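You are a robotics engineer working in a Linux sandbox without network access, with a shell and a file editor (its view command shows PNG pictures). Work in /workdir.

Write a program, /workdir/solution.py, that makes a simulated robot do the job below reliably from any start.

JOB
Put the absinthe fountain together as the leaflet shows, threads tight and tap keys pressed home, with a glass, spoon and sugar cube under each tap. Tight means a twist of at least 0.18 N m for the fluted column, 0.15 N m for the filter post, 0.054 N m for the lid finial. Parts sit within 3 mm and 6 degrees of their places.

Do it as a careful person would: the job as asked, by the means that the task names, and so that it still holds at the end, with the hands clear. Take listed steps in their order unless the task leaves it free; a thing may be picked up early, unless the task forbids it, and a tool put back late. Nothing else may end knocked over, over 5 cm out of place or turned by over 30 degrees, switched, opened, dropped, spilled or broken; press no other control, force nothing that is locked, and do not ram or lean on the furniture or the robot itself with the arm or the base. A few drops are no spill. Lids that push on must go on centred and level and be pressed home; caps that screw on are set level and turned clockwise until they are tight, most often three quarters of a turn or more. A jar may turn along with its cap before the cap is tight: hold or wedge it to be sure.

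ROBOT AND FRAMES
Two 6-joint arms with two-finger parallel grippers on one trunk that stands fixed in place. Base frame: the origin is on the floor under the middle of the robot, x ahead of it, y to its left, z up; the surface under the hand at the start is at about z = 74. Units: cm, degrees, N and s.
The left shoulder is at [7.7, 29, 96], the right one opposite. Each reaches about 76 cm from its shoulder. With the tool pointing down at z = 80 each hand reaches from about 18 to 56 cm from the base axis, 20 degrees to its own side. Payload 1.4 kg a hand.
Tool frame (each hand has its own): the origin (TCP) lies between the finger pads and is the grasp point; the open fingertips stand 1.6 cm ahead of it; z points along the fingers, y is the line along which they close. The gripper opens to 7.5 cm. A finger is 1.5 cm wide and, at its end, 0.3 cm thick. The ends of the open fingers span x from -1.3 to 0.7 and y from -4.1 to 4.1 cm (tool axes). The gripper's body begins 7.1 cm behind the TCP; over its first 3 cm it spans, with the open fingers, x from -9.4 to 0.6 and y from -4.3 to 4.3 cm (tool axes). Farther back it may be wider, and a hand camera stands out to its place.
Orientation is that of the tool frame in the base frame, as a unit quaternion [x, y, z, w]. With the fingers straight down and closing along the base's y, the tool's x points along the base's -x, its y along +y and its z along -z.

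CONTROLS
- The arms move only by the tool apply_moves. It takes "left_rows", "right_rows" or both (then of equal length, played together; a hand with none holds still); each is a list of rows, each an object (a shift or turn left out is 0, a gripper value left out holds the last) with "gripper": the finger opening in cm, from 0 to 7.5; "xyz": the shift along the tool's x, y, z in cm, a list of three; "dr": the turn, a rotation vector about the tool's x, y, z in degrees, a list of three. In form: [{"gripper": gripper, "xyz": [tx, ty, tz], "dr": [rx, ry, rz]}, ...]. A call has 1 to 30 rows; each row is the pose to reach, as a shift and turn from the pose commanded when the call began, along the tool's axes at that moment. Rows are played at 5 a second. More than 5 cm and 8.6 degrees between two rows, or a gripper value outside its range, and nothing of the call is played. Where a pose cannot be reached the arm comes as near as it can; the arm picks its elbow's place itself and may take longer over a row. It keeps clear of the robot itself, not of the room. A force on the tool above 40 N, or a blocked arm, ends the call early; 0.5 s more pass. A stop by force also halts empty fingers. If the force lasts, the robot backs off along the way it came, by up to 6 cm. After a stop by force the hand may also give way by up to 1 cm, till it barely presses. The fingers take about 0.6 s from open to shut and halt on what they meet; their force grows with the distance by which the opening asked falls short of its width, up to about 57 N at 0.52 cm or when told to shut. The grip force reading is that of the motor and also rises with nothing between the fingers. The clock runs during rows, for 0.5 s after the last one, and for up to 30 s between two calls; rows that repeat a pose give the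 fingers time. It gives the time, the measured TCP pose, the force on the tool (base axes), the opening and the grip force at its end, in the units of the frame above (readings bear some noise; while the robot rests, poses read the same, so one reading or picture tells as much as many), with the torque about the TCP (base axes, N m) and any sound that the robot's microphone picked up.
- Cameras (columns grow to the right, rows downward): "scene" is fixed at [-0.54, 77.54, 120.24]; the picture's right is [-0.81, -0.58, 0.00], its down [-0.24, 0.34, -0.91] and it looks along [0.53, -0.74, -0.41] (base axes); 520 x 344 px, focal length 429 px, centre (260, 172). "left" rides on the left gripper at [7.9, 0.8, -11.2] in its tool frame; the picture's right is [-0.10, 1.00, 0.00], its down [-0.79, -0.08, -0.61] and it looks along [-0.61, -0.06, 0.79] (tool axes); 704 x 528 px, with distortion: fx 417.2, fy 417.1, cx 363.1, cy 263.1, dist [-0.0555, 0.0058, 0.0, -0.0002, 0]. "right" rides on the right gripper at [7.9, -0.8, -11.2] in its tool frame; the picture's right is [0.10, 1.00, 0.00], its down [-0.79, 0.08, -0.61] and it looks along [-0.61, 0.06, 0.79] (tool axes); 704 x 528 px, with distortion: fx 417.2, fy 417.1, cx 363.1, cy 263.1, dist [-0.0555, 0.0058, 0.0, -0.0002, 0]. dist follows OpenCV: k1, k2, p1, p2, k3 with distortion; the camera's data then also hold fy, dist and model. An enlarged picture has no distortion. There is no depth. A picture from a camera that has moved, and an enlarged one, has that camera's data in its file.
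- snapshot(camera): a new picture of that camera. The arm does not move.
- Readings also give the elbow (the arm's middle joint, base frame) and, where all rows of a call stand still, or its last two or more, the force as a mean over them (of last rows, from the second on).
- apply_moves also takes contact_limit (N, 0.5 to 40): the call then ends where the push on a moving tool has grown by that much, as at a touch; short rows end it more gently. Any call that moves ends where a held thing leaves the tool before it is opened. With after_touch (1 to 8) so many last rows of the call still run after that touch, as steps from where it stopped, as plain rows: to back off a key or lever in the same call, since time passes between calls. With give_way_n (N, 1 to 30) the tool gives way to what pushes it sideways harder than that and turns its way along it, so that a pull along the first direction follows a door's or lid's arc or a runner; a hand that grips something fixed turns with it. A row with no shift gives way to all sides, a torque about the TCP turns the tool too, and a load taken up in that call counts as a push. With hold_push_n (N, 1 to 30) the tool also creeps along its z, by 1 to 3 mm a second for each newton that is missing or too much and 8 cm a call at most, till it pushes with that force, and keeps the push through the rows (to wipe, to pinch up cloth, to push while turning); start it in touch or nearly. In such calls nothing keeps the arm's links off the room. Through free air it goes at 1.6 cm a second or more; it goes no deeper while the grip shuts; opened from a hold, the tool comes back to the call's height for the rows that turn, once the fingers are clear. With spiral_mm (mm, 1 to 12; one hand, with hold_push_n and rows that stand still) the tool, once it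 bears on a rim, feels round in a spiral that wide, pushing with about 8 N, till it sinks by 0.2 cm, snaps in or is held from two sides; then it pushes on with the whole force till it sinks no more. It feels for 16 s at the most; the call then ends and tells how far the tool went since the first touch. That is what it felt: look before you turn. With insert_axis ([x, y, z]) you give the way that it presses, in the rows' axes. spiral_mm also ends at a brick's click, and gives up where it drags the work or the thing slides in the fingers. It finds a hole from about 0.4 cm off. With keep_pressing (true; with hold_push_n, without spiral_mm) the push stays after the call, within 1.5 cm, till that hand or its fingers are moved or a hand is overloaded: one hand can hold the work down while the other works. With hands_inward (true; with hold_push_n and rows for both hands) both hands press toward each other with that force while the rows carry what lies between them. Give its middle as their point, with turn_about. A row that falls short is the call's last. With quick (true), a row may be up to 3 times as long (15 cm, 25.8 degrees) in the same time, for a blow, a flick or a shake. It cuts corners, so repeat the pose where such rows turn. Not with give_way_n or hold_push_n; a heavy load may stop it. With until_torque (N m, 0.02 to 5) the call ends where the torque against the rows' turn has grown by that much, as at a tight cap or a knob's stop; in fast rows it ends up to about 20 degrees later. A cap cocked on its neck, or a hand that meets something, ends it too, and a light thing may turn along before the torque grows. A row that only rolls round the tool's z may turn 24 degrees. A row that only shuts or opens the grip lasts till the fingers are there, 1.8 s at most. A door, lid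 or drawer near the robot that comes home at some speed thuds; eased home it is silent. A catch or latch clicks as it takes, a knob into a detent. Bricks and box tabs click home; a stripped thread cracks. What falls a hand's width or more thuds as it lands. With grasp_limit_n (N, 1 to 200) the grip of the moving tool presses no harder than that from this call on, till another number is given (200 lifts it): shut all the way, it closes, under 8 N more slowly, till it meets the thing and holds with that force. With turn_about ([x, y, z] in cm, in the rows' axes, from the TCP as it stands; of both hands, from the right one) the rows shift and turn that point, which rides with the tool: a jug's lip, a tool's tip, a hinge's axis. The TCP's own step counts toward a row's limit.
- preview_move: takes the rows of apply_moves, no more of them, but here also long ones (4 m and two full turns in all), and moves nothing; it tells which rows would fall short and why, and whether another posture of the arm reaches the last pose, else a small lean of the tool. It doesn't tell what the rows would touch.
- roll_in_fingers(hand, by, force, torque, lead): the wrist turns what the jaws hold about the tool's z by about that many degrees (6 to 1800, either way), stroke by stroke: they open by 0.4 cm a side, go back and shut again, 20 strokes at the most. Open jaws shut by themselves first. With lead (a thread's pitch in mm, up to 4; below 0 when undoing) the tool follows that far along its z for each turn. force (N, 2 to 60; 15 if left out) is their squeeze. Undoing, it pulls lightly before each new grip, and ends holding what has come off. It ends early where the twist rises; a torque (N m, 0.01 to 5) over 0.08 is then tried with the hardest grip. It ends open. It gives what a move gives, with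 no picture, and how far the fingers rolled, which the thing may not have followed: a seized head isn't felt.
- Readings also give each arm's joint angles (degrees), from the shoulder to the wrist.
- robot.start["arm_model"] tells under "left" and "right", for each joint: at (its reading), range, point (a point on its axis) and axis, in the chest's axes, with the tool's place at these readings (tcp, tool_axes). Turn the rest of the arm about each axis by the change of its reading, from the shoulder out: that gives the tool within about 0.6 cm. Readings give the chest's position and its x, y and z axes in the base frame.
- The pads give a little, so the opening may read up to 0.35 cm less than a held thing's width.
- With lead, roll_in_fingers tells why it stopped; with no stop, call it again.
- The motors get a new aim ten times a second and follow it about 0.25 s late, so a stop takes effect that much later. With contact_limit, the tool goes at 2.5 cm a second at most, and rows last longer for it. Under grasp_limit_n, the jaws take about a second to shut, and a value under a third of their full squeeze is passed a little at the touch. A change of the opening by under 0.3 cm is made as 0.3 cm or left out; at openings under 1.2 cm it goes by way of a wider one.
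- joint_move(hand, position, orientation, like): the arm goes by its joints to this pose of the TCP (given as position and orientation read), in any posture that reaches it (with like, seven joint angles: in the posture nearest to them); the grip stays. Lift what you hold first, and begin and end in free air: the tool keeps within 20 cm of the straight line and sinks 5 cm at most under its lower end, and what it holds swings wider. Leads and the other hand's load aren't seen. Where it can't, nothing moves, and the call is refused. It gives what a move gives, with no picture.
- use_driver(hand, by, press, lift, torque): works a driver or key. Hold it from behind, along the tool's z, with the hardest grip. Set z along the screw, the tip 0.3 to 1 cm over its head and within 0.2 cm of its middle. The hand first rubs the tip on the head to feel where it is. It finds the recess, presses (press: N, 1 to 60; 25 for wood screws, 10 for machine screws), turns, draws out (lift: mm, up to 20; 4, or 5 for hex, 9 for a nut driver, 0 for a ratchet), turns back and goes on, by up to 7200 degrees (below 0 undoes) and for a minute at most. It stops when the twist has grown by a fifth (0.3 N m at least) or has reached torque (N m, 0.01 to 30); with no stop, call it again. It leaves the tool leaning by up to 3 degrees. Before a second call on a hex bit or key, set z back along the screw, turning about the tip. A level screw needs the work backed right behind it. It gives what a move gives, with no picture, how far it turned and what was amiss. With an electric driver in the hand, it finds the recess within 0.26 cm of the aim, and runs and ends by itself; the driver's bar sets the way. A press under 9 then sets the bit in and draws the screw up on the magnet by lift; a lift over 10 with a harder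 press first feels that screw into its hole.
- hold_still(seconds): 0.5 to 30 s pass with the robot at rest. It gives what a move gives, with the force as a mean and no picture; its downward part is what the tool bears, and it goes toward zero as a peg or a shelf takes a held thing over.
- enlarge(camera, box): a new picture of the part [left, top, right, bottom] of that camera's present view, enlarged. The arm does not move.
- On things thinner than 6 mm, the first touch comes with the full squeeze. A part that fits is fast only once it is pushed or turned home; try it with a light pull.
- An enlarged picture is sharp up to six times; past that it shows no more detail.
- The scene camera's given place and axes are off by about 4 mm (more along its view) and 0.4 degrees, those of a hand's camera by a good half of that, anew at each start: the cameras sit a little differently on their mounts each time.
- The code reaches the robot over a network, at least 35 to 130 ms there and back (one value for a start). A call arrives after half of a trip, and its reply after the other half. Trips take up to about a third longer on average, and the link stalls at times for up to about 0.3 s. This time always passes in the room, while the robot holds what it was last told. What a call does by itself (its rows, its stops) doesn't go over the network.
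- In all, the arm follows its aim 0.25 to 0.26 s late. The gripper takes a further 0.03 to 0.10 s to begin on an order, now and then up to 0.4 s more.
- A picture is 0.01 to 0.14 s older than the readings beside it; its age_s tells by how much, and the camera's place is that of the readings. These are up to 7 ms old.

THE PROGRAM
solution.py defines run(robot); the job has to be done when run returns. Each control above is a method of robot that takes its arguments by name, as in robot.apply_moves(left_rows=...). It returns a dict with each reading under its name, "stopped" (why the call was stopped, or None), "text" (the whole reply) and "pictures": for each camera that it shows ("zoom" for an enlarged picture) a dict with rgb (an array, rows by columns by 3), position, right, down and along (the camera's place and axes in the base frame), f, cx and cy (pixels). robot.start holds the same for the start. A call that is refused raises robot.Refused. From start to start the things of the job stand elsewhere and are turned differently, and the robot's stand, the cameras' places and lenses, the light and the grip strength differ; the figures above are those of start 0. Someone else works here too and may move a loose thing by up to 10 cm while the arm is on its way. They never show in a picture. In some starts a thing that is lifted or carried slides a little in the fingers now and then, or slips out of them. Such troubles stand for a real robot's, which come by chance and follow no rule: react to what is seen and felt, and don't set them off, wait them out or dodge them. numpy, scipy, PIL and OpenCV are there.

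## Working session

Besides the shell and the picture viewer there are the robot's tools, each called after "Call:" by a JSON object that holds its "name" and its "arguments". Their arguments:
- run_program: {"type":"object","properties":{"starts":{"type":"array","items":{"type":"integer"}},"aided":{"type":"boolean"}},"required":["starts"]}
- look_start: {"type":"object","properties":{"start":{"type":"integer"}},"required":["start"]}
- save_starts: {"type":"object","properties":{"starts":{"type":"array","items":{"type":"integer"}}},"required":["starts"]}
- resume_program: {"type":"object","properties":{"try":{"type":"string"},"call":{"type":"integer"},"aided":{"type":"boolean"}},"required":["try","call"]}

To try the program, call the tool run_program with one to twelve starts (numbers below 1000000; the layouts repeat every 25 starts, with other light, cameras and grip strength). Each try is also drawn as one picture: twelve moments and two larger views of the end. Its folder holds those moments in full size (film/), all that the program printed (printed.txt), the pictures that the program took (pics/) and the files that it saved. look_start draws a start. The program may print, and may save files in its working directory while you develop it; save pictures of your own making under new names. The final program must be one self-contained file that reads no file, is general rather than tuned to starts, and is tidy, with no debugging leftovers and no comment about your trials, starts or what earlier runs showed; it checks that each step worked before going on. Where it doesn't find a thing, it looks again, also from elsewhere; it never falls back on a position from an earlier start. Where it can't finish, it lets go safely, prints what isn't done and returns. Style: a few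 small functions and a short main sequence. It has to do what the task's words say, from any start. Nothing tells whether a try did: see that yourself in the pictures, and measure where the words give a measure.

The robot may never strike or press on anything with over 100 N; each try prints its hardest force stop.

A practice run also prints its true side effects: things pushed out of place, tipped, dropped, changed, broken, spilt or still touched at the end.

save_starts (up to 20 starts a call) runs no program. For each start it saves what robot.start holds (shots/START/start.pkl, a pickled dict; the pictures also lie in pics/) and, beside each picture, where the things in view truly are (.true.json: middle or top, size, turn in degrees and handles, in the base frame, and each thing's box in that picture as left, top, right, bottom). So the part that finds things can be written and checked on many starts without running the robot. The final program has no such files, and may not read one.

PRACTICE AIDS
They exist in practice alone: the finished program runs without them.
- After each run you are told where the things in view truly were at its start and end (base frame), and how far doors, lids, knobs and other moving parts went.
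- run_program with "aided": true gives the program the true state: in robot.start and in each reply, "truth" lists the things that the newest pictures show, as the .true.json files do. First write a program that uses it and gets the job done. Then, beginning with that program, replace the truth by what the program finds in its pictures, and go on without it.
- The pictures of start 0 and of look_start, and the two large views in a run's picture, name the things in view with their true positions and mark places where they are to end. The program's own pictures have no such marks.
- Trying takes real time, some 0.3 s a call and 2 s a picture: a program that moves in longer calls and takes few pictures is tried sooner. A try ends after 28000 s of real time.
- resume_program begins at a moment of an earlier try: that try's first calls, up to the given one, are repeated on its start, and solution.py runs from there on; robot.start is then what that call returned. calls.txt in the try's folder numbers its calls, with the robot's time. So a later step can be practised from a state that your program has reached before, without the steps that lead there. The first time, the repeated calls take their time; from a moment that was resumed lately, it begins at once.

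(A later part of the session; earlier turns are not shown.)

```bash
cd /workdir; cat src/m_hands.py src/g_world.py
```

```text
# ---------------------------------------------------------------- picking and placing

# How far above their seats the threads and tapers catch.
CATCH = {"column": 0.5, "post": 0.6, "finial": 0.4, "key": 0.5}
# Parts that nothing guides to their places.
PERCHED = ("glass", "spoon", "sugar")
TAP = 10  # from the column


def unsettle(base):
    """Allows for the shift of a base that lies loose, after work on it."""
    if base.kind in ("crosspiece", "lid", "saucer", "glass", "spoon"):
        base.loosen([0.2, 0.2, 1.5, 0.08, 0.08, 0.02] if base.kind != "crosspiece" else [0.1, 0.1, 2.5, 0, 0, 0])


def inspect(world, cameras, thing):
    """Measures a thing and what it stands on; gives how well it fitted."""
    return world.look(cameras, [t for t in (thing.parent, thing) if t in world.things], points_of(thing))[thing]


def confirm(world, arm, thing):
    """Measures a thing from both hands, and makes sure that it is there."""
    if inspect(world, [arm.camera, arm.other.camera], thing) < SEEN:
        raise Lost(thing, f"the {thing.kind} is not where it should be")


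def reach_for(world, arm, thing, hold, grip):
    """Puts the open fingers round a thing. The tool follows what is seen of its place and heading."""
    planned, under = thing.pose @ grip, ground(thing.shape, thing.pose)

    def target():
        T = ground(thing.shape, thing.pose) @ inv(under) @ planned
        return over_table(moved(T, apply(thing.pose, grip[:3, 3])), hold.opening)

    arm.approach(hold.away(planned), hold.opening)
    if thing.parent is None:
        thing.loosen([0, 0, 2, 0.15, 0.15, 0])
    confirm(world, arm, thing)
    arm.hold = hold
    arm.settle(hold.away(target(), 2), near=0.2, tries=3)
    inspect(world, [arm.camera], thing)
    arm.settle(target(), near=0.12, tries=3)


def draw_back(arm, opening, pressing=True):
    """Opens the fingers, and takes them away from what they are round."""
    hold, arm.hold, arm.held = arm.hold, None, None
    if pressing:
        arm.follow([arm.tool.angles])
    arm.grip(opening)
    arm.glide(hold.away(arm.tool.pose), 0.7)


def pick(world, move):
    """Takes a thing and lifts it."""
    thing, arm, hold, lift = move.thing, move.arm, move.hold, lift_of(move.thing)
    reach_for(world, arm, thing, hold, move.grip)
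    if points_of(thing)[:, 2].max() < TABLE + 0.5 or hold.use == "grab":  # these take fingertips right on the table
        arm.slide(rise(-0.25) @ arm.tool.pose, 0.2)
    with contextlib.suppress(Lost):  # the thing may swing round as the fingers shut
        arm.grip(0, hold.squeeze)
    arm.grip(0, rows=1)
    if not hold.fits(arm.opening):
        raise Lost(thing, f"missed the {thing.kind}")
    thing.hand_over(arm.tool)
    thing.loosen([1.5, 1.5, 2, 0.08, 0.15, 0.08])
    arm.held, arm.move = thing, move
    arm.glide(rise(lift) @ arm.tool.pose, 0.5)
    if hold.use != "grab":
        inspect(world, [arm.camera], thing)


def offset(place, seat, thing):
    """How far a thing is from its seat, in the place's axes."""
    return apply(inv(place.pose), thing.position) - seat[:3, 3]


def height_over(place, seat, thing):
    return offset(place, seat, thing)[2]


def stage(world, arm, place, seat):
    """Takes the held thing to where it has most room, a little above its place.

    What goes near a glass is checked for a slide in the fingers before the way gets narrow.
    """
    for whole in (False, True) if arm.held.kind in PERCHED else (True,):
        space = Space(arm, postures=())
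        poses = [place.pose @ rise(place.entry + height) @ seat @ inv(arm.held.local) for height in (0.5, 1, 1.5, 2)]
        arm.approach(max(poses, key=lambda T: space.room(arm.solve(T)) if arm.slack(arm.postures(T)) > 3 else -9), None, whole)
        if not whole:
            inspect(world, [arm.camera, arm.other.camera], arm.held)


def align(world, arm, place, seat, height, near):
    """Brings the held thing to that height over its seat."""
    thing, base, cameras = arm.held, place.base, [arm.camera, arm.other.camera, world.scene]
    subjects = lineage(base)[1 if thing.kind == "sugar" else 0::-1] + [thing]
    radius = 3.3 if thing.kind in PERCHED else np.clip(thing.shape.cloud[:, 1].max(), 1.6, 5)
    for _ in range(5):
        top = height_over(place, seat, thing) + 1.8
        focus = apply(place.pose, np.r_[circle(radius, top, n=12), circle(radius, place.entry - 1.5, n=12)])
        scores = world.look(cameras, subjects, focus)
        if scores[base] < 0.5 and world.scene in cameras:
            if not has_stayed(world, world.plinth):
                raise Lost(world.plinth, "the fountain has been moved")
            if scores[base] < SEEN and base.kind in SETTING:
                confirm(world, arm, base)
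        if scores[thing] < SEEN + 0.05 * (not thing.shape.clear):
            thing.loosen([6, 6, 6, 0.4, 0.1, 0.4])
            continue
        above, cameras = place.pose @ rise(height) @ seat, cameras[:2]
        miss = apply(inv(above), thing.position)
        if norm(miss[:2]) < near and abs(miss[2]) < 0.2 and norm(turn_of(inv(above) @ thing.pose)) < 1.2:
            return
        arm.settle(above @ inv(thing.local), thing.local[:3, 3], near * 0.7)


def lower(arm, place, seat, height, push=0, step=0.25):
    """Lowers the held thing to that height over its seat; gives the height that it got to."""
    arm.slide(place.pose @ rise(height) @ seat @ inv(arm.held.local), step, push)
    *aside, height = offset(place, seat, arm.held)
    if norm(aside) > 1.2:
        arm.slide(rise(place.entry + 1 - height) @ arm.tool.pose, 0.4)
        raise Lost(place.base, f"the {arm.held.kind} has been drawn aside")
    return height


def feel_round(arm, place, seat, radius):
    """Slides the held thing in a spiral over what it rests on, pressing lightly."""
    t = np.linspace(0, 1, 29)[1:]
    height, turns = height_over(place, seat, arm.held) - 0.3, 6 * np.pi * t ** 0.8
    path = [arm.solve(place.pose @ pose((r * np.cos(a), r * np.sin(a), height)) @ seat @ inv(arm.held.local))
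            for r, a in zip(radius * np.minimum(0.3 + t, 5 - 5 * t), turns)]
    arm.follow([q for q in path if q is not None])


def thread_on(arm, place, seat):
    """Lowers the held thing onto its pin or into its recess, feeling for the way if need be. Gives whether it is down."""
    stop = CATCH.get(arm.held.kind, 0)
    first, inside = max(place.entry - 0.7, stop - 0.15), max(place.entry - 0.35, stop + 0.2)
    down = stop + 0.2, stop + 0.2, stop + 0.2 if stop else np.clip(0.42 * place.entry, 0.2, 0.8)
    for radius in (0.3, 0.55, None):
        if lower(arm, place, seat, first) < inside:
            if any(lower(arm, place, seat, stop, push, 0.4) < height for push, height in zip((0.7, 2, 4), down)):
                return True
        if radius:
            feel_round(arm, place, seat, radius)
    return False


def perch(arm, place, seat):
    """Brings the held thing down to a hair above its seat, anew from above while it ends up aside. Gives whether it is there."""
    aim = hair = 0.06 * UP
    for near in (0.07, 0.07, 0.08, 0.09, 0.1, 0.12):
        arm.slide(place.pose @ pose(aim) @ seat @ inv(arm.held.local), 0.15)
        miss = offset(place, seat, arm.held) - hair
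        if norm(miss[:2]) < near and miss[2] < 0.13:
            return True
        aim = np.clip(aim - 0.5 * miss, -0.2, 0.2)
        arm.slide(rise(0.4) @ arm.tool.pose, 0.2)
    return False


def insert(world, arm, place, seat):
    """Threads the held thing onto its place, or sets it on it; seat is its pose in the place's axes."""
    thing, entry = arm.held, place.entry
    stage(world, arm, place, seat)
    thing.loosen([2, 2, 2, 0.15, 0.1, 0.15])
    unsettle(place.base)
    for _ in range(4):
        align(world, arm, place, seat, entry + (0.5 if entry == 0 else 0.35), 0.1 if thing.kind in PERCHED else 0.07)
        if (perch if thing.kind in PERCHED else thread_on)(arm, place, seat):
            return
        arm.glide(place.pose @ rise(entry + 0.4) @ seat @ inv(thing.local), 0.4)
        thing.loosen([1, 1, 1, 0.08, 0.06, 0.08])
    raise Failed(f"the {thing.kind} does not go in")


def set_down(arm, T):
    """Sets the held thing down on the table, at that pose."""
    goal = T @ inv(arm.held.local)
    arm.approach(rise(2) @ goal)
    arm.settle(rise(2) @ goal, near=0.15, tries=2)
    arm.slide(rise(-0.15) @ goal, 0.2)


def deliver(world, arm, place, seat):
    """Puts the held thing at a place, lets go of it and sees where it has come to rest."""
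    thing, hold, base = arm.held, arm.hold, place.base
    if base is None:
        set_down(arm, place.pose @ seat)
        thing.put(None, place.seat, spread_of(thing.kind, place.seat) * (1, 1, 1, 0.5, 0.5, 1))
    else:
        insert(world, arm, place, seat)
        thing.put(base, place.seat @ rise(CATCH.get(thing.kind, 0)), [1.2, 1.2, 3, 0.15, 0.15, 0.15])
        unsettle(base)
    draw_back(arm, min(WIDE, arm.opening + 0.9), base is None or thing.kind not in PERCHED[1:])
    if hold.use == "grab":
        raise Lost(thing, f"the {thing.kind} may have rolled")
    confirm(world, arm, thing)


def attend(world, move):
    """Has the other hand watch the place that a move leads to."""
    thing, place = move.thing, move.place
    start, goal = thing.pose @ move.grip, place.pose @ move.pose @ move.grip
    tools = [rise(place.entry) @ goal, rise(place.entry + 2) @ goal, goal, start, rise(lift_of(thing)) @ start]
    watch(world, move.arm, [thing, place.base], apply(place.pose, place.entry * UP), tools + [move.hold.away(T) for T in tools])


def carry(world, move):
    """Makes one planned move."""
    attend(world, move)
    pick(world, move)
    deliver(world, move.arm, move.place, move.pose)


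def get_rid(world, arm, places):
    """Puts the held thing at the best of some places that its grip allows. Gives whether there was one."""
    thing, hold = arm.held, arm.hold
    spaces = spaces_for(world, [thing] + [place.base for place in places])
    spaces[arm].load = spaces[arm].load[:0]
    options = [(value, place, X @ hold.pose @ inv(arm.move.grip)) for place in places
               for value, X in ways(spaces, thing, place.pose, [(arm, hold)], place.entry + 0.5, True).values()]
    if options:
        _, place, X = max(options, key=lambda option: option[0])
        arm.move = arm.move._replace(place=place, pose=X)
        attend(world, arm.move)
        deliver(world, arm, place, X)
    return bool(options)


# ---------------------------------------------------------------- screwing and pressing

# Each thread's pitch, the twist at which to stop, the squeeze that bears it, and the push on the part.
# The push on the finial keeps the lid from turning with it.
THREADS = {"column": (0.125, 0.3, 52, 1), "post": (0.125, 0.18, 36, 1), "finial": (0.1, 0.08, 35, 12)}


def plan_strokes(world, thing):
    """The arm, the hold and the widest free arc of headings (clockwise) for turning a part on its thread."""
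    spaces, turns, plans = spaces_for(world, [thing, thing.place.base]), np.arange(360, -360, -6), []
    spins = np.array([spin(turn) for turn in turns[:60]])
    for arm, hold in itertools.product(world.arms, [h for h in HOLDS[thing.kind] if h.use == "fit" and h.width > 2]):
        poses = thing.place.pose @ spins @ hold.pose
        q = arm.postures(np.array([poses, rise(1.2) @ poses, hold.away(rise(1) @ poses)]))
        free = [slack > 4 and spaces[arm].room(posture, [hold.width + 0.8]) > 0.3
                for posture, slack in zip(q[0], arm.slack(q[:2]).min(0))]
        for ok, run in itertools.groupby(range(120), lambda i: free[i % 60]):
            run = list(run)
            cut = max(0, len(run) - 23) // 2
            arc = turns[run[cut:len(run) - cut]]
            if ok and len(arc) > 3 and arm.slack(q[2, run[len(run) // 2] % 60]) > 2:
                plans.append((np.log(len(arc)) + 0.02 * cut - hold.cost / 2 + whim(thing), arm, hold, arc))
    if not plans:
        raise Failed(f"can't reach the {thing.kind} to turn it")
    return max(plans, key=lambda plan: plan[0])[1:]


def arc_path(arm, thing, arc):
    path = [arm.solve(thing.pose @ spin(turn) @ arm.hold.pose) for turn in arc]
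    if any(q is None for q in path):
        raise Failed(f"can't reach the {thing.kind} to turn it")
    return path


def stroke(arm, thing, arc, step, pitch, torque, squeeze, push):
    """Turns a part through an arc, or till it resists, and comes back with open fingers. Gives whether it resisted."""
    path, end, resists = arc_path(arm, thing, arc), len(arc) - 1, False
    ahead = arc_path(arm, thing, np.arange(arc[-1], arc[0], step)[::-1])
    arm.follow(path[:1], push, 0, True, grasp_limit_n=squeeze)
    if not arm.hold.fits(arm.opening):
        raise Failed(f"missed the {thing.kind}")
    try:
        arm.follow(ahead + path[-1:] * 2, [push] * len(ahead) + [0, 0], until_torque=torque)
    except Resisted:
        end, resists = np.argmin(np.linalg.norm(path - arm.tool.angles, axis=1)), True
    arm.follow(path[end::-1] + path[:1], 0, arm.hold.width + 0.8, True)
    arm.trim(path[0])
    gap = height_over(thing.place, np.eye(4), thing)
    thing.local = rise(-np.clip(gap, 0, pitch * (arc[0] - arc[end]) / 360)) @ thing.local
    return resists


def screw(world, thing):
    """Turns a part till it has gone all the way down and twice resists with more than the twist that makes it tight.

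    The upper parts go slowly at the end, so that they don't take the crosspiece round with them.
    """
    (pitch, torque, squeeze, push), place = THREADS[thing.kind], thing.place
    arm, hold, arc = plan_strokes(world, thing)
    tools = [thing.pose @ spin(turn) @ hold.pose for turn in np.roll(np.linspace(arc[0], arc[-1], 5), 3)]
    watch(world, arm, [thing, place.base], thing.position, tools + [hold.away(T) for T in tools])
    reach_for(world, arm, thing, hold, spin(arc[len(arc) // 2]) @ hold.pose)
    arm.follow(arc_path(arm, thing, arc[len(arc) // 2::-1]), 0, hold.width + 0.8, True)
    gap, stops = height_over(place, np.eye(4), thing), 0
    for _ in range(int(2.5 * CATCH[thing.kind] / pitch) + 5):
        sweep, step = (arc[:12], 3) if thing.kind != "column" and gap < 0.22 else (arc, 6)
        count = 1 + (299 if gap > 0.05 else 120) // (sweep[0] - sweep[-1])
        resists = any(stroke(arm, thing, sweep, step, pitch, torque, squeeze, push) for _ in range(count))
        thing.put(place.base, rise(height_over(place, np.eye(4), thing)) @ place.seat, [0.3, 0.3, 0, 0.03, 0.03, 0.1])
        unsettle(place.base)
        inspect(world, [arm.other.camera, arm.camera], thing)
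        before, gap = gap, height_over(place, np.eye(4), thing)
        stops = (stops + resists) * (gap < 0.25)
        if stops > 1 or resists and stops and stroke(arm, thing, arc[:5], step, pitch, torque, squeeze, push):
            arm.follow(arc_path(arm, thing, arc[:len(arc) // 2 + 1]))
            return draw_back(arm, arm.opening)
        if before - gap < 0.4 * pitch:
            squeeze, push = min(1.15 * squeeze, 60), min(1.15 * push, 16)
    raise Failed(f"the {thing.kind} does not come tight")


def reach_round(world, thing, choices):
    """Puts a hand round a mounted part in the best of some holds, while the other one watches. Gives the arm."""
    spaces = spaces_for(world, [t for t in world.things if thing in (t, t.parent)] + [thing.parent])
    options = ways(spaces, thing, thing.pose, itertools.product(world.arms, choices), 0)
    if not options:
        raise Failed(f"can't reach the {thing.kind}")
    (arm, hold), (_, X) = max(options.items(), key=lambda option: option[1][0])
    tool = thing.pose @ X @ hold.pose
    watch(world, arm, [thing, thing.parent], tool[:3, 3], [tool, hold.away(tool)])
    reach_for(world, arm, thing, hold, X @ hold.pose)
    return arm


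TAP_HOLDS = holds((TAP, 0, 2.5), (0, 36, 66), 0.5, 1.7, 12, yaws=range(150, 211, 15))


def skew(world, crosspiece, spread):
    """How far the crosspiece is seen to be turned from its place."""
    crosspiece.loosen([0, 0, spread, 0, 0, 0])
    inspect(world, world.cameras, crosspiece)
    return wrap(heading((inv(crosspiece.place.pose) @ crosspiece.pose)[:3, 0]), 180)


def square_up(world, crosspiece):
    """Turns the crosspiece by one of its taps, if work on other parts has left it askew. Gives whether it was straight."""
    turn = skew(world, crosspiece, 4)
    if abs(turn) < 1.2:
        return True
    arm = reach_round(world, crosspiece, TAP_HOLDS)
    arm.grip(0, arm.hold.squeeze)
    axis, lead, most = crosspiece.pose, 0, abs(turn) + 9
    start = inv(axis) @ arm.tool.pose
    for _ in range(6):
        turn, before = skew(world, crosspiece, 1.5), heading(apply(inv(axis), arm.tool.pose[:3, 3]))
        if abs(turn) < 0.7:
            break
        lead = np.clip(lead - turn, -most, most)
        arm.slide(axis @ spin(lead) @ start, 0.25)
        crosspiece.local = crosspiece.local @ spin(wrap(heading(apply(inv(axis), arm.tool.pose[:3, 3])) - before))
    draw_back(arm, arm.hold.opening)
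    return False


# A key goes home when it is squeezed together with the spout under it.
PINCHES = [Hold(aimed(0.7 * UP, yaw, 0, roll), 0, 0.7, 4.7, 36, 2.4) for yaw in range(0, 180, 10) for roll in (90, -90)]


def press_home(world, key):
    """Presses a key into its tap, till it snaps in or the fingers tell that it is all the way down."""
    arm = reach_round(world, key, PINCHES)
    if not any("snap" in arm.grip(0, squeeze, rows=6)["text"] or 4.3 < arm.opening < 4.6 for squeeze in (arm.hold.squeeze, 60)):
        raise Failed("the key does not go home")
    draw_back(arm, arm.hold.opening)
    key.put(key.parent, key.place.seat, [0.3, 0.3, 3, 0.03, 0.03, 0.15])
    confirm(world, arm, key)


# ---------------------------------------------------------------- the robot's picture of the world

WEIGHTS = {"foot": 1.8, "column": 1.8, "knop": 0.2, "crosspiece": 1.7, "bowl": 2.0, "post": 0.7, "lid": 1.4, "finial": 0.5,
           "key": 0.3, "saucer": 0.65, "glass": 1.4, "spoon": 0.25}
# Tool poses (x, y, z, yaw, pitch, roll) from which the left hand's camera covers its half of the table.
SURVEY = [(44, 4, 100, 0, 70, 25), (28, -4, 100, -60, 80, -25), (20, 4, 100, 30, 90, 0), (36, 14, 106, -10, 58, -15),
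          (44, 28, 100, 0, 60, 25), (48, 28, 104, -30, 70, -25), (44, 28, 100, 60, 80, -25), (36, 28, 100, 60, 88, -25),
          (20, 36, 100, -30, 80, 0), (32, 44, 100, -75, 88, -25)]
PARKED = (24, 42, 103, 20, 78, 0)
SEEN = 0.33  # the least score of a convincing fit
# How far a held part may slide, or swing round the fingertips; how far a loose one with clear edges may shift.
SLIDES = [([3, 4, 3, 0.45, 0.2, 0.45], None), ([2, 10, 2, 0.4, 0.15, 0.4], 0.8 * UP)]
SHIFTS = [([0.5, 0.5, 4, 0.25, 0.25, 0.1], None)]
SHIFTY = ("foot", "knop", "crosspiece", "gasket", "post", "finial", "key", "saucer", "spoon", "sugar")


def mirrored(side, x, y, z, yaw, pitch, roll):
    return aimed((x, side * y, z), side * yaw, pitch, side * roll)


def lookouts(arm, point, slopes, distances):
    """Tool poses in reach from which the hand's camera looks at a point."""
    poses = []
    for yaw, slope, far in itertools.product(range(-120, 121, 15), slopes, distances):
        T = aimed((0, 0, 0), yaw, slope + 24)
        poses.append(moved(T, point - far * aimed(point, yaw, slope)[:3, 2] - (T @ arm.camera.local)[:3, 3]))
    return np.array(poses)[arm.slack(arm.postures(np.array(poses))) > 2]


def sight(camera, T, point, solids):
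    """How well a camera at T would see the room round a point, past some solids; and in which direction it would look."""
    (column, row), spots = camera.lens.project(apply(inv(T), point)), point + circle(1.2, n=8)[:-1]
    hidden = np.any([shape.hides(apply(inv(X), spots), apply(inv(X), T[:3, 3])) for shape, X in solids], 0)
    ray = point - T[:3, 3]
    return (1 - hidden.mean()) * (30 / norm(ray)) ** 0.4 * (40 < column < 660 and 40 < row < 260), unit(ray)


class World:
    """The arms, the cameras and the things on the table."""

    def __init__(self, robot):
        self.robot, self.belief, self.things, self.loose, self.wary = robot, Filter(), [], [], False
        self.arms = [Arm(self, "left", 1), Arm(self, "right", -1)]
        self.scene = Body(self.belief, "scene", camera_pose(robot.start["pictures"]["scene"]), [0.4] * 5 + [0.6])
        self.cameras = [self.scene] + [arm.camera for arm in self.arms]
        for camera in self.cameras:
            camera.lens = Picture(robot.start["pictures"][camera.kind], camera)

    def take(self, camera, box=None):
        """A new picture, enlarged if a box is given."""
        reply = self.robot.enlarge(camera=camera.kind, box=box) if box else self.robot.snapshot(camera=camera.kind)
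        picture = Picture(next(iter(reply["pictures"].values())), camera)
        picture.postures = [arm.state for arm in self.arms]
        return picture

    def wake(self):
        """Lifts the hands from where they start, and shuts them."""
        for arm in self.arms:
            arm.follow(np.linspace(arm.tool.angles, arm.tool.angles - (0, 11, 0, 0, 0, 0), 4), opening=0)

    def park(self, arm):
        """Takes a hand to its own side; with a load it stays over the table."""
        goal = pose((12 * bool(arm.held), 0, 0)) @ mirrored(arm.side, *PARKED)
        if norm(untwist(inv(goal) @ arm.tool.pose)) > 4:
            with contextlib.suppress(Blocked):
                arm.travel(goal, None if arm.held else 0)

    def free_arms(self):
        return [arm for arm in self.arms if arm.held is None]

    def stand_back(self):
        for arm in sorted(self.arms, key=lambda a: a.side * a.tool.pose[1, 3]):
            arm.soar()
            self.park(arm)

    @contextlib.contextmanager
    def aloft(self):
        """Keeps the hands above all things, while their places are in doubt."""
        was = self.wary
        if not was:
            self.stand_back()
        self.wary = True
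        try:
            yield
        finally:
            self.wary = was

    def survey(self, jitter=0):
        """Pictures of the whole table from both hands."""
        pictures = []
        for arm in self.free_arms():
            self.park(arm.other)
            for view in SURVEY:
                with contextlib.suppress(Failed):
                    arm.travel(mirrored(arm.side, *(view + jitter * RNG.normal(0, (2, 2, 0.5, 6, 2, 6)))))
                    pictures.append(self.take(arm.camera))
        return pictures

    def circle_round(self, subjects, point, count):
        """Takes the hands to places from which they look at a point on some things from different sides. Yields each one's camera."""
        solids, views, chosen = [(t.shape, t.pose) for t in self.things if t not in subjects] + [(SLAB, np.eye(4))], [], []
        for arm in self.free_arms():
            space = Space(arm, postures=())
            for T in lookouts(arm, point, (15, 28, 40, 52, 64), (32, 40, 48, 56)):
                if space.room(arm.solve(T)) > 2:
                    worth, ray = sight(arm.camera, T @ arm.camera.local, point, solids)
                    views.append([worth * (0.1 - ray[2]) ** 2 * RNG.uniform(0.8, 1), ray, arm, T])
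        for _ in range(count if views else 0):
            worth, ray, arm, T = max(views, key=lambda view: view[0])
            chosen += [(arm, T)] * bool(worth)
            for view in views:
                view[0] *= min(1, 1.5 * norm(view[1] - ray))
        for arm, T in sorted(chosen, key=lambda view: (view[0].side, view[1][1, 3])):
            with contextlib.suppress(Failed):
                self.park(arm.other)
                arm.travel(T, 0)
                yield arm.camera

    def blockers(self, camera, thing=None):
        """What may hide something from a camera, in its axes."""
        back = inv(camera.pose)
        solids = [(t.shape, t.pose) for t in self.things if t is not thing]
        for arm in self.arms:
            solids += arm.bodywork()[:3 if arm.camera is camera else None]
        return [(shape, back @ T) for shape, T in solids]

    def measure(self, picture, thing, least=SEEN, shape=None):
        """Fits a thing in a picture and, if that is convincing, corrects the estimates. Gives the fit."""
        T, H = self.belief.relative(thing, picture.camera)
        fit = Fit(picture, shape or thing.shape, T, H @ self.belief.cov @ H.T, self.blockers(picture.camera, thing))
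        if fit.score > least:
            self.belief.update(H, fit.weight, fit.pull)
        return fit

    def weigh(self, pictures, thing):
        """Measures a thing in some pictures. Gives the share of its edges in view that they bear out, and its best score."""
        scores, counts = np.array([(fit.score, fit.count) for fit in (self.measure(picture, thing) for picture in pictures)]).T
        return scores @ counts / (counts.sum() + 20), scores.max()

    def track(self, pictures, thing):
        """Measures a thing in some pictures and, if it fits poorly, tries whether it has slid. Gives its best score."""
        before, (share, score) = self.belief.save(), self.weigh(pictures, thing)
        slips = SLIDES if isinstance(thing.parent, Joints) else SHIFTS if thing.kind in SHIFTY else []
        best, bar = self.belief.save(), max(share + 0.1, 0.4)
        for slip, first in itertools.product(slips if 0 < share < 0.5 else [], range(len(pictures))):
            self.belief.restore(before)
            thing.loosen(*slip)
            result = self.weigh(pictures[first:] + pictures[:first], thing)
            if result[0] > bar:
                best, (bar, score) = self.belief.save(), result
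        self.belief.restore(best)
        return score

    def shown(self, camera, points):
        """Where some points are in a camera's view; those outside it or hidden by an arm are left out."""
        seen = apply(inv(camera.pose), points)
        keep = camera.lens.inside(camera.lens.project(seen)) & (seen[:, 2] > 3)
        for shape, T in self.blockers(camera)[len(self.things):]:
            keep[keep] = ~shape.hides(apply(inv(T), seen[keep]), inv(T)[:3, 3])
        return camera.lens.project(seen[keep]), seen[keep, 2]

    def close_up(self, camera, focus, margin=0.8):
        """An enlarged picture of the room round some points, or None if the camera sees too few of them."""
        (pixels, depths), size = self.shown(camera, focus), camera.lens.size
        if len(pixels) > 0.2 * len(focus):
            share = np.clip(((np.ptp(pixels, axis=0) + 2 * margin * camera.lens.f / depths.mean()) / size).max(), 0.14, 1)
            corner = np.clip((pixels.min(0) + pixels.max(0) - share * size) / 2, 0, size * (1 - share))
            return self.take(camera, [int(v) for v in np.r_[corner, corner + share * size]])

    def look(self, cameras, things, focus):
        """Measures things in enlarged pictures. Gives each thing's best score."""
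        pictures = list(filter(None, (self.close_up(camera, focus) for camera in cameras)))
        return {thing: self.track(pictures, thing) if pictures else 0.0 for thing in things}

    def recall(self, pictures):
        """Yields earlier pictures one by one, while the arms' models stand as they stood for each."""
        for picture in pictures + [None]:
            for arm, (read, opening) in zip(self.arms, picture.postures if picture else [arm.state for arm in self.arms]):
                arm.tool.sense(read)
                arm.opening = opening
            if picture:
                yield picture

    def place(self, pictures):
        """Notes where some pictures were taken from, and which of them the arms leave free."""
        for picture in self.recall(pictures):
            picture.pose, free = picture.camera.pose, np.ones(picture.size[::-1], np.uint8)
            for shape, T in self.blockers(picture.camera)[len(self.things):]:
                for corners in (apply(T, solid.hull.points) for solid in shape.solids):
                    if corners[:, 2].min() > 0.5:
                        cv2.fillConvexPoly(free, cv2.convexHull(picture.project(corners).astype(np.int32)), 0)
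            picture.free = cv2.erode(free, np.ones((13, 13)), borderValue=0)
```

```bash
cd /workdir; cat src/h_find.py; cat tools/restock.py; cat tools/sim.py | head -80
```

```text
# ---------------------------------------------------------------- finding the things

CELL = 0.2
AREA = np.array([[12.0, -62.0], [90.0, 56.0]])


def table_grid(area, cell, z):
    """The middles of the cells that cover an area of the table, at a height over it."""
    x, y = np.meshgrid(*(np.arange(a, b, cell) for a, b in area.T), indexing="ij")
    return np.stack([x, y, np.full_like(x, TABLE + z)], -1)


def sample(picture, image, points):
    """An image's values where points of the room show in the picture, and whether they show there."""
    seen = apply(inv(picture.pose), points)
    at = picture.project(seen).astype(np.float32)
    shown = (seen[..., 2] > 3) & (cv2.remap(picture.free, at, None, cv2.INTER_NEAREST) > 0)
    return cv2.remap(image, at, None, cv2.INTER_LINEAR), shown


def largest(mask):
    count, labels, stats, _ = cv2.connectedComponentsWithStats(mask.astype(np.uint8))
    return labels == (1 + np.argmax(stats[1:, cv2.CC_STAT_AREA]) if count > 1 else -1)


def marble(picture):
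    """The largest green patch."""
    r, g, b = cv2.blur(picture.rgb, (3, 3)).astype(np.float32).transpose(2, 0, 1) + 4
    green = ((g > 1.1 * r) & (g > 1.04 * b) & (g * g > 1.22 * r * b)).astype(np.uint8)
    patch = largest(cv2.morphologyEx(green, cv2.MORPH_OPEN, np.ones((5, 5))))
    out = np.zeros(green.shape, np.float32)
    if patch.sum() > 1500:
        cv2.fillConvexPoly(out, cv2.convexHull(np.argwhere(patch)[:, ::-1]), 1)
    return out


def find_plinth(world, pictures):
    """Finds the plinth by its colour, and lets its outline give a first idea of the arms' errors."""
    cells, masks = table_grid(AREA, 1, 1.6), {p: marble(p) for p in pictures}
    green, shown = np.swapaxes([sample(p, masks[p], cells) for p in pictures], 0, 1)
    share = (green * shown).sum(0) / (shown.sum(0) + 2)
    patch = cells[largest(share > 0.45 * share.max())][:, :2]
    if len(patch) < 100:
        raise Failed("found no plinth")
    yaw = heading(np.linalg.eigh(np.cov(patch.T))[1][:, 1])
    plinth = Body(world.belief, "plinth", pose((*patch.mean(0), TABLE), (0, 0, yaw % 180)), [0, 0, 6, 3, 3, 0])
    outline = Shape(box((-15, 15), (-5.5, 5.5), (0, 1.6), 0.5, sharp=False), step=2)
    for picture in world.recall(sorted(pictures, key=lambda p: -masks[p].sum() * p.pose[2, 3] ** 2)):
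        if masks[picture].any():
            picture.find_slopes(masks[picture], 2)
            world.measure(picture, plinth, shape=outline, least=0.25)
            picture.slopes = None
    return plinth


def edge_field(image):
    """How clear an edge is at each place, as a vector at twice its normal's angle."""
    gx, gy = (cv2.Sobel(image, cv2.CV_32F, *d) for d in ((0, 1), (1, 0)))
    xx, yy, xy = (np.einsum("ijk,ijk->ij", a, b) for a, b in ((gx, gx), (gy, gy), (gx, gy)))
    return np.dstack([xx - yy, 2 * xy]) / (xx + yy + 0.25)[..., None]


def ramp(value, low, high):
    return np.clip((value - low) / (high - low), 0, 1)


def rest_pose(kind, tilt=0, height=0):
    """A thing tilted by that much, with its middle over the origin and its lowest point at that height."""
    T = pose(turn=(tilt, 0, 0))
    middle = apply(T, SHAPES[kind].middle) * bool(tilt)
    return pose((-middle[0], -middle[1], height - apply(T, SHAPES[kind].cloud)[:, 2].min())) @ T


class TopView:
    """What several pictures agree on, as seen from above at some height over the table."""

    LEVELS = np.array([0.2, 0.8, 1.4, 2.0, 3.0, 4.2, 9.0, 10.5, 12.4])

    def __init__(self, world, pictures, area):
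        self.pictures, self.area, self.layers = pictures, area, {}
        world.place(pictures)
        self.cells = table_grid(area, CELL, 0)[..., :2]
        self.images = [np.float16(cv2.GaussianBlur(np.log(p.rgb + np.float32(25)), (0, 0), 0.8) - p.camera.grey) for p in pictures]
        r, g, b = self.gather(0.9, lambda image: image).transpose(2, 0, 1)
        self.colours = {"warm": ramp(g - b, 0.06, 0.22) * ramp(r - g, 0.5, 0.3) * ramp(r - g, -0.05, 0.04),
                        "green": ramp(g - r, 0.1, 0.4), "red": ramp(r - g, 0.3, 0.6),
                        "white": ramp(np.minimum(r, b) - 0.5 * abs(r - b), 0.05, 0.3),
                        "grey": ramp(abs(g) / 5 + abs(r - g) + abs(g - b), 0.16, 0.1)}

    def gather(self, z, feature):
        """The weighted mean over the pictures of some feature of their views of a level plane."""
        cells = table_grid(self.area, CELL, z)
        total = np.zeros_like(feature(np.zeros(cells.shape, np.float32)))
        weights = np.full(cells.shape[:2], 0.2, np.float32)
        for picture, image in zip(self.pictures, self.images):
            eye = picture.pose[:3, 3]
            part = tuple(slice(*np.clip((eye[k] + np.array([-52, 52]) - self.area[0, k]) / CELL, 0, None).astype(int))
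                         for k in (0, 1))
            if min(cells[part].shape[:2]) > 2:
                values, shown = sample(picture, np.float32(image), cells[part])
                far = np.linalg.norm(cells[part] - eye, axis=-1)
                weight = np.float32(shown * np.minimum(1, 42 / far) ** 2 * ramp((eye[2] - TABLE - z) / far, 0.35, 0.65))
                total[part] += feature(values) * weight[..., None]
                weights[part] += weight
        return total / weights[..., None]

    def table(self):
        """The cells in the rectangle round the bare table top."""
        bare = largest(cv2.erode(self.colours["grey"], np.ones((5, 5))) > 0.3)
        return np.outer(*(cv2.dilate(np.uint8(bare.any(k)), np.ones((21, 1))) for k in (1, 0))) > 0

    def near_edge(self, spot):
        """The x of the table's edge between the robot and a spot; the floor before it is much darker."""
        x, y = self.cells[:, 0, 0], self.cells[0, :, 1]
        shade = np.median(self.gather(0, lambda image: image)[:, abs(y - spot[1]) < 30, 1], 1)
        return max(x[(shade < -0.35) & (x < spot[0] - 7)], default=x[0])

    def edges(self, z):
        level = self.LEVELS[np.argmin(abs(self.LEVELS - z))]
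        if level not in self.layers:
            self.layers[level] = cv2.split(cv2.GaussianBlur(self.gather(level, edge_field), (0, 0), 0.6))
        return self.layers[level]

    def match(self, shape, rest, colour, yaws):
        """For each cell: how well the shape fits there, and at which yaw. A rod doesn't fit on a line that runs on."""
        points, runs = shape.edges(apply(inv(rest), 500 * UP))
        points, runs = apply(rest, points), runs @ rest[:3, :3].T
        level = (abs(runs[:, 2]) < 0.5) & (abs(points[:, 2:] - self.LEVELS).min(1) < 0.45)
        some = RNG.permutation(np.flatnonzero(level))[:90]
        inner, outer = footprint(apply(rest, shape.cloud))
        span = np.ptp(apply(rest, shape.cloud), axis=0)
        best, turn = np.full(self.cells.shape[:2], -9, np.float32), np.zeros(self.cells.shape[:2])
        for yaw in yaws:
            score = np.zeros_like(best)
            for point, run in zip(apply(spin(yaw), points[some]), runs[some]):
                angle = np.radians(2 * (heading(run) + yaw + 90))
                for field, share in zip(self.edges(point[2]), (np.cos(angle), np.sin(angle))):
                    add_shifted(score, field, point, share / len(some))
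            for group, sign in ((inner, 0.5), (outer, -0.5)) if colour else ():
                for point in apply(spin(yaw), group):
                    add_shifted(score, self.colours[colour], point, sign / len(group))
            if span.max() > 17 and np.median(span) < 4:
                beyond = np.zeros((2, *score.shape), np.float32)
                for total, sign in zip(beyond, (0.6, -0.6)):
                    add_shifted(total, score, apply(spin(yaw), sign * span * (span > 17)), 1)
                score -= 0.6 * beyond.max(0) * (span[2] < 17)
            turn[score > best] = yaw
            best = np.maximum(best, score)
        return best, turn


def add_shifted(total, field, offset, share):
    """Adds to each cell a share of the field's value at that offset from it."""
    steps = [int(round(d / CELL)) for d in offset[:2]]
    here, there = (tuple(slice(max(0, s * d), max(0, n + min(0, s * d))) for d, n in zip(steps, total.shape)) for s in (-1, 1))
    total[here] += np.float32(share) * field[there]


def footprint(cloud):
    """Some points of the table under a cloud's low part, and some just beside it."""
    cloud = cloud[cloud[:, 2] < 5, :2]
    spots = RNG.uniform(cloud.min(0) - 1.2, cloud.max(0) + 1.2, (1500, 2))
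    gaps, spots = cKDTree(cloud).query(spots)[0], np.pad(spots, ((0, 0), (0, 1)))
    return spots[gaps < 0.2][:30], spots[(gaps > 0.55) & (gaps < 1.2)][:30]


# How each kind of thing looks from above: its colour, its yaws, and the tilts and heights at which it rests.
LOOKS = {
    "plinth": ("green", range(30, 151, 2), [(0, 0)]),
    "leaflet": ("white", range(-24, 25, 3), [(0, 0)]), "rack": ("warm", range(0, 360, 6), [(0, 0)]),
    "rest": (None, [], []), "stand": (None, [], []), "spoon": (None, range(0, 360, 5), [(0, 1.5), (0, 0)]),
    "crosspiece": (None, range(0, 180, 3), [(0, 0)]), "gasket": ("red", [0], [(0, 1.4), (0, 0)]),
    "knop": ("green", range(190, 360, 20), [(0, 0)]), "sugar": ("white", range(0, 90, 15), [(0, 0)]),
    "bowl": (None, range(0, 360, 10), [(0, 0)]), "glass": (None, [0], [(0, 0)]), "saucer": (None, [0], [(0, 0)]),
    "lid": (None, [0], [(0, 0)]), "foot": (None, [0], [(0, 0)]), "post": ("warm", range(0, 360, 10), [(91, 0)]),
    "finial": ("warm", range(0, 360, 20), [(103, 0)]), "key": ("warm", range(0, 360, 15), [(104, 0)]),
    "column": (None, range(0, 360, 6), [(0, 1.8), (0, 0), (90, 0)]),
}
# The tilts and heights at which parts may also rest when they have fallen, or have been put down for a while.
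FALLEN = {"crosspiece": [(90, 0), (180, 0), (270, 0)], "knop": [(90, 0)], "bowl": [(97, 0)], "post": [(0, 0)],
          "finial": [(0, 0)], "column": [(72, 0), (81, 0), (99, 0), (92, 1.1)]}
# The things, in the order in which they are sought. Those in one group look alike.
GROUPS = [["leaflet"], ["rack"], ["spoon"] * 2, ["rest"], ["gasket"], ["stand"], ["knop"], ["crosspiece"], ["post"], ["bowl"],
          ["saucer"] * 2, ["sugar"] * 2, ["glass"] * 2, ["finial", "key", "key"], ["foot"], ["lid"], ["column"]]
# Things that are also sought by another that they lie on or under.
HINTS = {"rest": ("spoon", [(0, 2.7, -1.5), (0, -2.7, -1.5)]), "stand": ("gasket", [(0, 0, -1.4)]),
         "column": ("rack", [(7.3, 0, 1.8), (-7.3, 0, 1.8)])}
LOOSE = np.array([0.5, 0.5, 8, 0.5, 0.5, 0.05])


def spread_of(kind, T):
    """How uncertain a resting thing's pose is, when it has just been found."""
    return LOOSE + (lean(T) > 30) * np.array([7, 7, 0, 0.4, 0.4, 0.5] if SHAPES[kind].radius > 8 else [3, 3, 3, 0, 0, 0.08])


def lineage(thing):
    """A thing and all that it rides on."""
    return [thing] + lineage(thing.parent) if thing else []


def riders(world, thing):
    """A thing and all that rides on it."""
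    return [t for t in world.things if thing in lineage(t)]


def points_of(thing):
    return apply(thing.pose, thing.shape.cloud[::len(thing.shape.cloud) // 150 + 1])


def best_views(pictures, shape, T, count):
    """The pictures that show most of a shape from nearest by."""
    points = apply(T, shape.cloud[::len(shape.cloud) // 40 + 1])
    worth = {p: sample(p, p.free, points[None])[1].mean() ** 2 / norm(p.pose[:3, 3] - points.mean(0)) for p in pictures}
    return [p for p in sorted(pictures, key=worth.get, reverse=True)[:count] if worth[p] > 0.4 * max(worth.values())]


def likeness(pictures, kind, T, others):
    """How well a kind of thing at about T, among other things, fits the pictures."""
    shape = SHAPES[kind]
    A = adjoint(pose(shape.middle) @ moved(inv(T), 0))
    cov, scores = A @ np.diag(np.square(spread_of(kind, T) * 0.7)) @ A.T, []
    for p in best_views(pictures, shape, T, 3):
        blockers = [(t.shape, inv(p.pose) @ t.pose) for t in others]
        scores.append(Fit(p, shape, inv(p.pose) @ T, cov, blockers, rounds=2).score)
    return sum(scores) / (len(scores) + 0.2)


def candidates(view, kind, allowed, count, fallen):
    """The likeliest poses of a kind of thing, each with its score."""
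    (colour, yaws, rests), out = LOOKS[kind], []
    for tilt, height in rests + FALLEN.get(kind, []) * bool(fallen):
        rest = rest_pose(kind, tilt, height)
        scores, turns = view.match(SHAPES[kind], rest, colour, [0] if SHAPES[kind].round and not tilt else yaws)
        scores[~allowed] = -9
        least = 0.55 * scores.max()
        for rank in range(count + (4 if fallen else 1)):
            cell = np.unravel_index(np.argmax(scores), scores.shape)
            if scores[cell] < least and rank >= count:
                break
            for yaw in range(0, 360, 30) if kind in ("key", "finial") else [0]:
                out.append((scores[cell], pose((*view.cells[cell], TABLE), (0, 0, turns[cell] + yaw)) @ rest))
            scores[np.linalg.norm(view.cells - view.cells[cell], axis=-1) < 2.5] = -9
            scores[covered(view, [apply(out[-1][1], SHAPES[kind].cloud)])] = -9
    return out


def covered(view, clouds):
    """The cells that some clouds of points stand on."""
    taken = np.zeros(view.cells.shape[:2], np.uint8)
    for points in clouds:
        outline = cv2.convexHull(((points[:, 1::-1] - view.area[0, ::-1]) / CELL).astype(np.int32))
        cv2.fillConvexPoly(taken, outline, 1)
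    return cv2.dilate(taken, np.ones((3, 3))) > 0


def seek(world, view, kinds, allowed, lost=None):
    """The likely places of some things, as (kind, pose, likeness): the best first, and no two at one spot."""
    others = [t for t in world.things if lost not in lineage(t) and t.kind != {"spoon": "rest", "gasket": "stand"}.get(kinds[0])]
    allowed = allowed & ~covered(view, [apply(t.pose, t.shape.cloud) for t in others])
    options = [(score, kind, T) for kind in set(kinds) for score, T in candidates(view, kind, allowed, len(kinds), lost)]
    clue, offsets = HINTS.get(kinds[0], (None, []))
    options += [(0.2, kinds[0], t.pose @ pose(p)) for t in world.things if t.kind == clue for p in offsets]
    rated = [(likeness(view.pictures, kind, T, others), score, kind, T) for score, kind, T in options]
    spots, wanted = [], list(kinds) * (3 if lost else 1)
    for fit, score, kind, T in sorted(rated, key=lambda x: -x[0] - 0.5 * x[1]):
        middle = apply(T, SHAPES[kind].middle)
        if kind in wanted and all(norm(middle - spot) > 2 for spot in spots):
            wanted.remove(kind)
            spots.append(middle)
            yield kind, T, fit


def refine(world, pictures, things, count=5):
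    """Measures things in the pictures that show them best."""
    views = {thing: best_views(pictures, thing.shape, thing.pose, count) for thing in things}
    for picture in world.recall(pictures):
        for thing in things:
            if picture in views[thing]:
                world.measure(picture, thing, 0.4)


def table_top(things):
    """The part of the table that the things stand on."""
    spots = np.concatenate([apply(t.pose, t.shape.cloud[::9]) * (1, 1, 0) for t in things])
    return Hull(np.r_[spots, spots + 200 * UP], 50)


def take_stock(world, pictures):
    """Finds all the things in the survey's pictures, and by them the errors of the arms and cameras."""
    world.place(pictures)
    plinth = world.plinth = find_plinth(world, pictures)
    world.things.append(plinth)
    refine(world, pictures, [plinth], len(pictures))
    cells = table_grid(plinth.position[:2] + [[-20], [20]], 1, 0)
    world.place(pictures)
    for arm in world.arms:
        samples = [sample(p, p.rgb, cells) for p in pictures if p.camera is arm.camera]
        arm.camera.grey = np.log(np.median(np.concatenate([rgb[shown] for rgb, shown in samples]), 0) + 25).astype(np.float32)
    view = TopView(world, pictures, AREA)
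    table, world.edge = view.table(), view.near_edge(plinth.position)
    for kinds in GROUPS:
        allowed = table & (view.cells[..., 0] > plinth.position[0]) if kinds == ["leaflet"] else table
        for kind, T, fit in list(seek(world, view, kinds, allowed)):
            thing = Body(world.belief, kind, T, np.zeros(6))
            thing.put(None, T, spread_of(kind, T))
            thing.doubtful = fit < 0.36
            world.things.append(thing)
    refine(world, pictures, world.things[1:])
    world.top = table_top(world.things)
    world.look([world.scene], [plinth], points_of(plinth))


def is_there(world, thing):
    """Whether a thing is seen to be where it is believed to be, in enlarged pictures from two new sides."""
    cameras = world.circle_round(riders(world, thing), thing.centre, 2)
    scores = [world.look([camera], [thing], points_of(thing))[thing] for camera in cameras]
    return max(scores, default=0) > SEEN + 0.07 * (not thing.shape.clear)


def has_stayed(world, thing):
    """Whether a large thing is seen not to have shifted any way, from where the cameras are."""
    pictures = filter(None, (world.close_up(camera, points_of(thing)) for camera in world.cameras))
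    fits = [world.measure(picture, thing, 0.45) for picture in pictures]
    return np.mean([fit.least for fit in fits if fit.score] or [0]) > 0.2


def view_round(world, thing, reach, count):
    """What enlarged pictures from several sides show of the table, up to some way round where a thing was last known."""
    spot = ground(thing.shape, thing.pose)[:3, 3]
    room = np.concatenate([spot + circle(r * reach, z, n=12) for r in (0.4, 0.8) for z in (0, thing.shape.middle[2] * 2)])
    pictures = [world.close_up(camera, room) for camera in world.circle_round(riders(world, thing), spot, count)]
    return TopView(world, list(filter(None, pictures)), spot[:2] + np.array([[-1], [1]]) * (reach + 2))


def tell_apart(world, things):
    """Makes sure from near by which of some look-alike things is the finial; the others are keys."""
    views, found = {thing: view_round(world, thing, 4, 3) for thing in things}, {}
    for thing, kind in itertools.product(things, ("finial", "key")):
        near = np.linalg.norm(views[thing].cells - thing.centre[:2], axis=-1) < 1.5
        found[thing, kind] = next(seek(world, views[thing], [kind], near, thing), (kind, thing.pose, 0))
    finial = max(things, key=lambda thing: found[thing, "finial"][2] - found[thing, "key"][2])
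    for thing in things:
        kind, T, fit = found[thing, "finial" if thing is finial else "key"]
        thing.kind, thing.shape, thing.doubtful = kind, SHAPES[kind], fit < 0.36
        thing.put(None, T, spread_of(kind, T))
        refine(world, views[thing].pictures, [thing])


def search(world, thing, near):
    """Seeks a thing round the place where it was last known, or else all over the table. Gives whether it is found."""
    view = view_round(world, thing, 11 + thing.shape.radius, 5) if near else TopView(world, world.survey(1), AREA)
    others = cKDTree([t.centre for t in world.things if t.kind in HOLDS and thing not in lineage(t)])
    for _, T, _ in seek(world, view, [thing.kind], near or view.table(), thing) if view.pictures else ():
        thing.put(None, T, spread_of(thing.kind, T))
        refine(world, view.pictures, [thing])
        if is_there(world, thing) and others.query(thing.centre)[0] > 1.2:
            return True
    return False


def find_again(world, thing):
    """Finds a thing that is not where it was believed to be."""
    with world.aloft():
        if not (thing.parent and is_there(world, thing) or any(search(world, thing, near) for near in (True, False, False))):
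            raise Failed(f"can't find the {thing.kind}")
# re-run take_stock on saved first surveys and compare with that run's stock checkpoint
import sys; A=sys.argv[1:]
exec(open('/workdir/tools/ck.py').read())
DEV['log']=open('/dev/null','w'); DEV['save']=False
World.look=lambda *a:None
for r in A:
    u=Unp(open('/workdir/runs/%s/first.pkl'%r,'rb')); u.robot=None; w,pics=u.load(); w.cameras=[]; t0=time.time()
    _take_stock(w,pics); del pics
    try: ref=load(r+'/ck_stock*')
    except IndexError: print(r,'no ref'); continue
    bad=[]
    for t in w.things:
        d=min(norm(t.centre-o.centre)+abs(lean(t.pose)-lean(o.pose))/30 for o in ref.things if o.kind==t.kind)
        if d>.6: bad.append('%s %.1f%s'%(t.kind,d,'?'*int(getattr(t,'doubtful',0))))
    print(r,'%.0fs'%(time.time()-t0),bad,flush=True)
# offline whole job with ideal arms and eyes: sim.py LAYOUT..
exec(open('/workdir/tools/lib.py').read())
import traceback
OUT=[]; V=os.environ.get('V')
def say(*a):
    OUT.append(' '.join(map(str,a)))
    if V: print(*a,flush=True)
class Unp(pickle.Unpickler):
    def persistent_load(s,k): return None if k=='robot' else SHAPES.get(k)
    def find_class(s,m,n): return globals()[n] if n in ('World','Arm','Body','Joints','Filter','Picture','Place','Hold','Hull','Move') else super().find_class(m,n)
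def jump(arm,q,opening=None):
    for _ in range(2): arm.tool.sense(arm.tool.reading_for(q))
    if opening is not None: arm.opening=arm.hold.width if opening==0 and arm.hold else opening
    A,B=(np.concatenate([apply(T,s.cloud) for s,T in a.bodywork()]) for a in arm.world.arms); d=cKDTree(A).query(B,distance_upper_bound=3)[0].min()
    if d<1.5 and hasattr(arm.world,'tag'): say('ARMS %.1f'%d,arm.name,arm.world.tag,'/'.join(f.name for f in traceback.extract_stack()[-7:-2]),';')
    arm.state=(arm.tool.read,arm.opening); return {'text':'snap'}
Arm.follow=lambda arm,path,push=0,opening=None,*a,**k:jump(arm,path[-1],opening)
Arm.grip=lambda arm,opening,*a,**k:jump(arm,arm.tool.angles,opening)
Arm.trim=lambda *a:None
def look(w,cameras,things,focus):
    ok=any(len(w.shown(c,focus)[0])>.2*len(focus) for c in cameras)
    return dict.fromkeys(things,1.*ok)
World.look=look
has_stayed=lambda w,t:True
def stroke(arm,thing,arc,*a):
    arc_path(arm,thing,arc); thing.local=thing.place.seat.copy(); return True
def find_again(w,thing):
    with w.aloft(): n=len(list(w.circle_round([thing],ground(thing.shape,thing.pose)[:3,3],5)))
    if n<5: say('views',n)
    if thing.parent is None: G=ground(thing.shape,thing.pose); thing.local=G@pose((*RNG.normal(0,.6,2),0),(0,0,RNG.normal(0,float(os.environ.get('YAW',20)))))@inv(G)@thing.local
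_carry=carry
def carry(w,p):
    tag='%s:%s%s'%(p.thing.kind[:4],p.arm.name[0],'G' if p.hold.use=='grab' else '%.0f'%np.degrees(np.arcsin(-p.hold.pose[2,2])))+('/%.0f'%p.merit)+('' if p.place is p.thing.place else '>')
    if V or p.merit<-2.5 or p.place is not p.thing.place: say(tag)
    w.tag=tag; _carry(w,p)
_recover=recover
def recover(w,m):
    if 'rolled' not in str(m): say('!!',getattr(w,'tag',''),m,'/'.join(f.name for f in traceback.extract_tb(m.__traceback__)[2:] if f.name!='carry'),';')
    _recover(w,m)
_square_up=square_up
def square_up(w,c):
    if os.environ.get('SKEW') and not getattr(w,'skewed',0): w.skewed=1; c.local=c.local@spin(4); w.tag='square'
    return _square_up(w,c)
_print=print
def print(*a,**k):
    if a[0]!='Trouble:': _print(*a,**k)
def world_of(s):
    w=Unp(open(f'/workdir/tmp/world{s}.pkl','rb')).load(); w.edge=27; w.wary=False; w.loose=[]; w.cameras=[w.scene]+[a.camera for a in w.arms]
    if s==15: c=[t for t in w.things if t.kind=='column'][0]; r=[t for t in w.things if t.kind=='rack'][0]; c.local=pose((35.18,26.53,TABLE),(0,0,93.6))@rest_pose('column',94.3,1.1)
    for a in w.arms: jump(a,a.solve(mirrored(a.side,*PARKED)),0)
    assign_places(w); return w
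def go(s):
    global RNG; RNG=np.random.default_rng(int(os.environ.get('SEED',0))); OUT.clear(); t=time.time(); w=world_of(s)
    try: assemble(w); [w.park(a) for a in w.arms]; res='OK'
    except Failed as e: res='FAILED %s'%e; pickle.dump([(t.kind,t.pose) for t in w.things],open(f'/workdir/tmp/fail{s}.pkl','wb'))
    o=[k+('x%d'%n if n>1 else '') for k,n in((k,len(list(g))) for k,g in itertools.groupby(OUT))]
    print(s,res,'%.0fs'%(time.time()-t),' '.join(o)[:900],flush=True); return w
if __name__=='__main__':
    for s in map(int,sys.argv[1:]): go(s)
```

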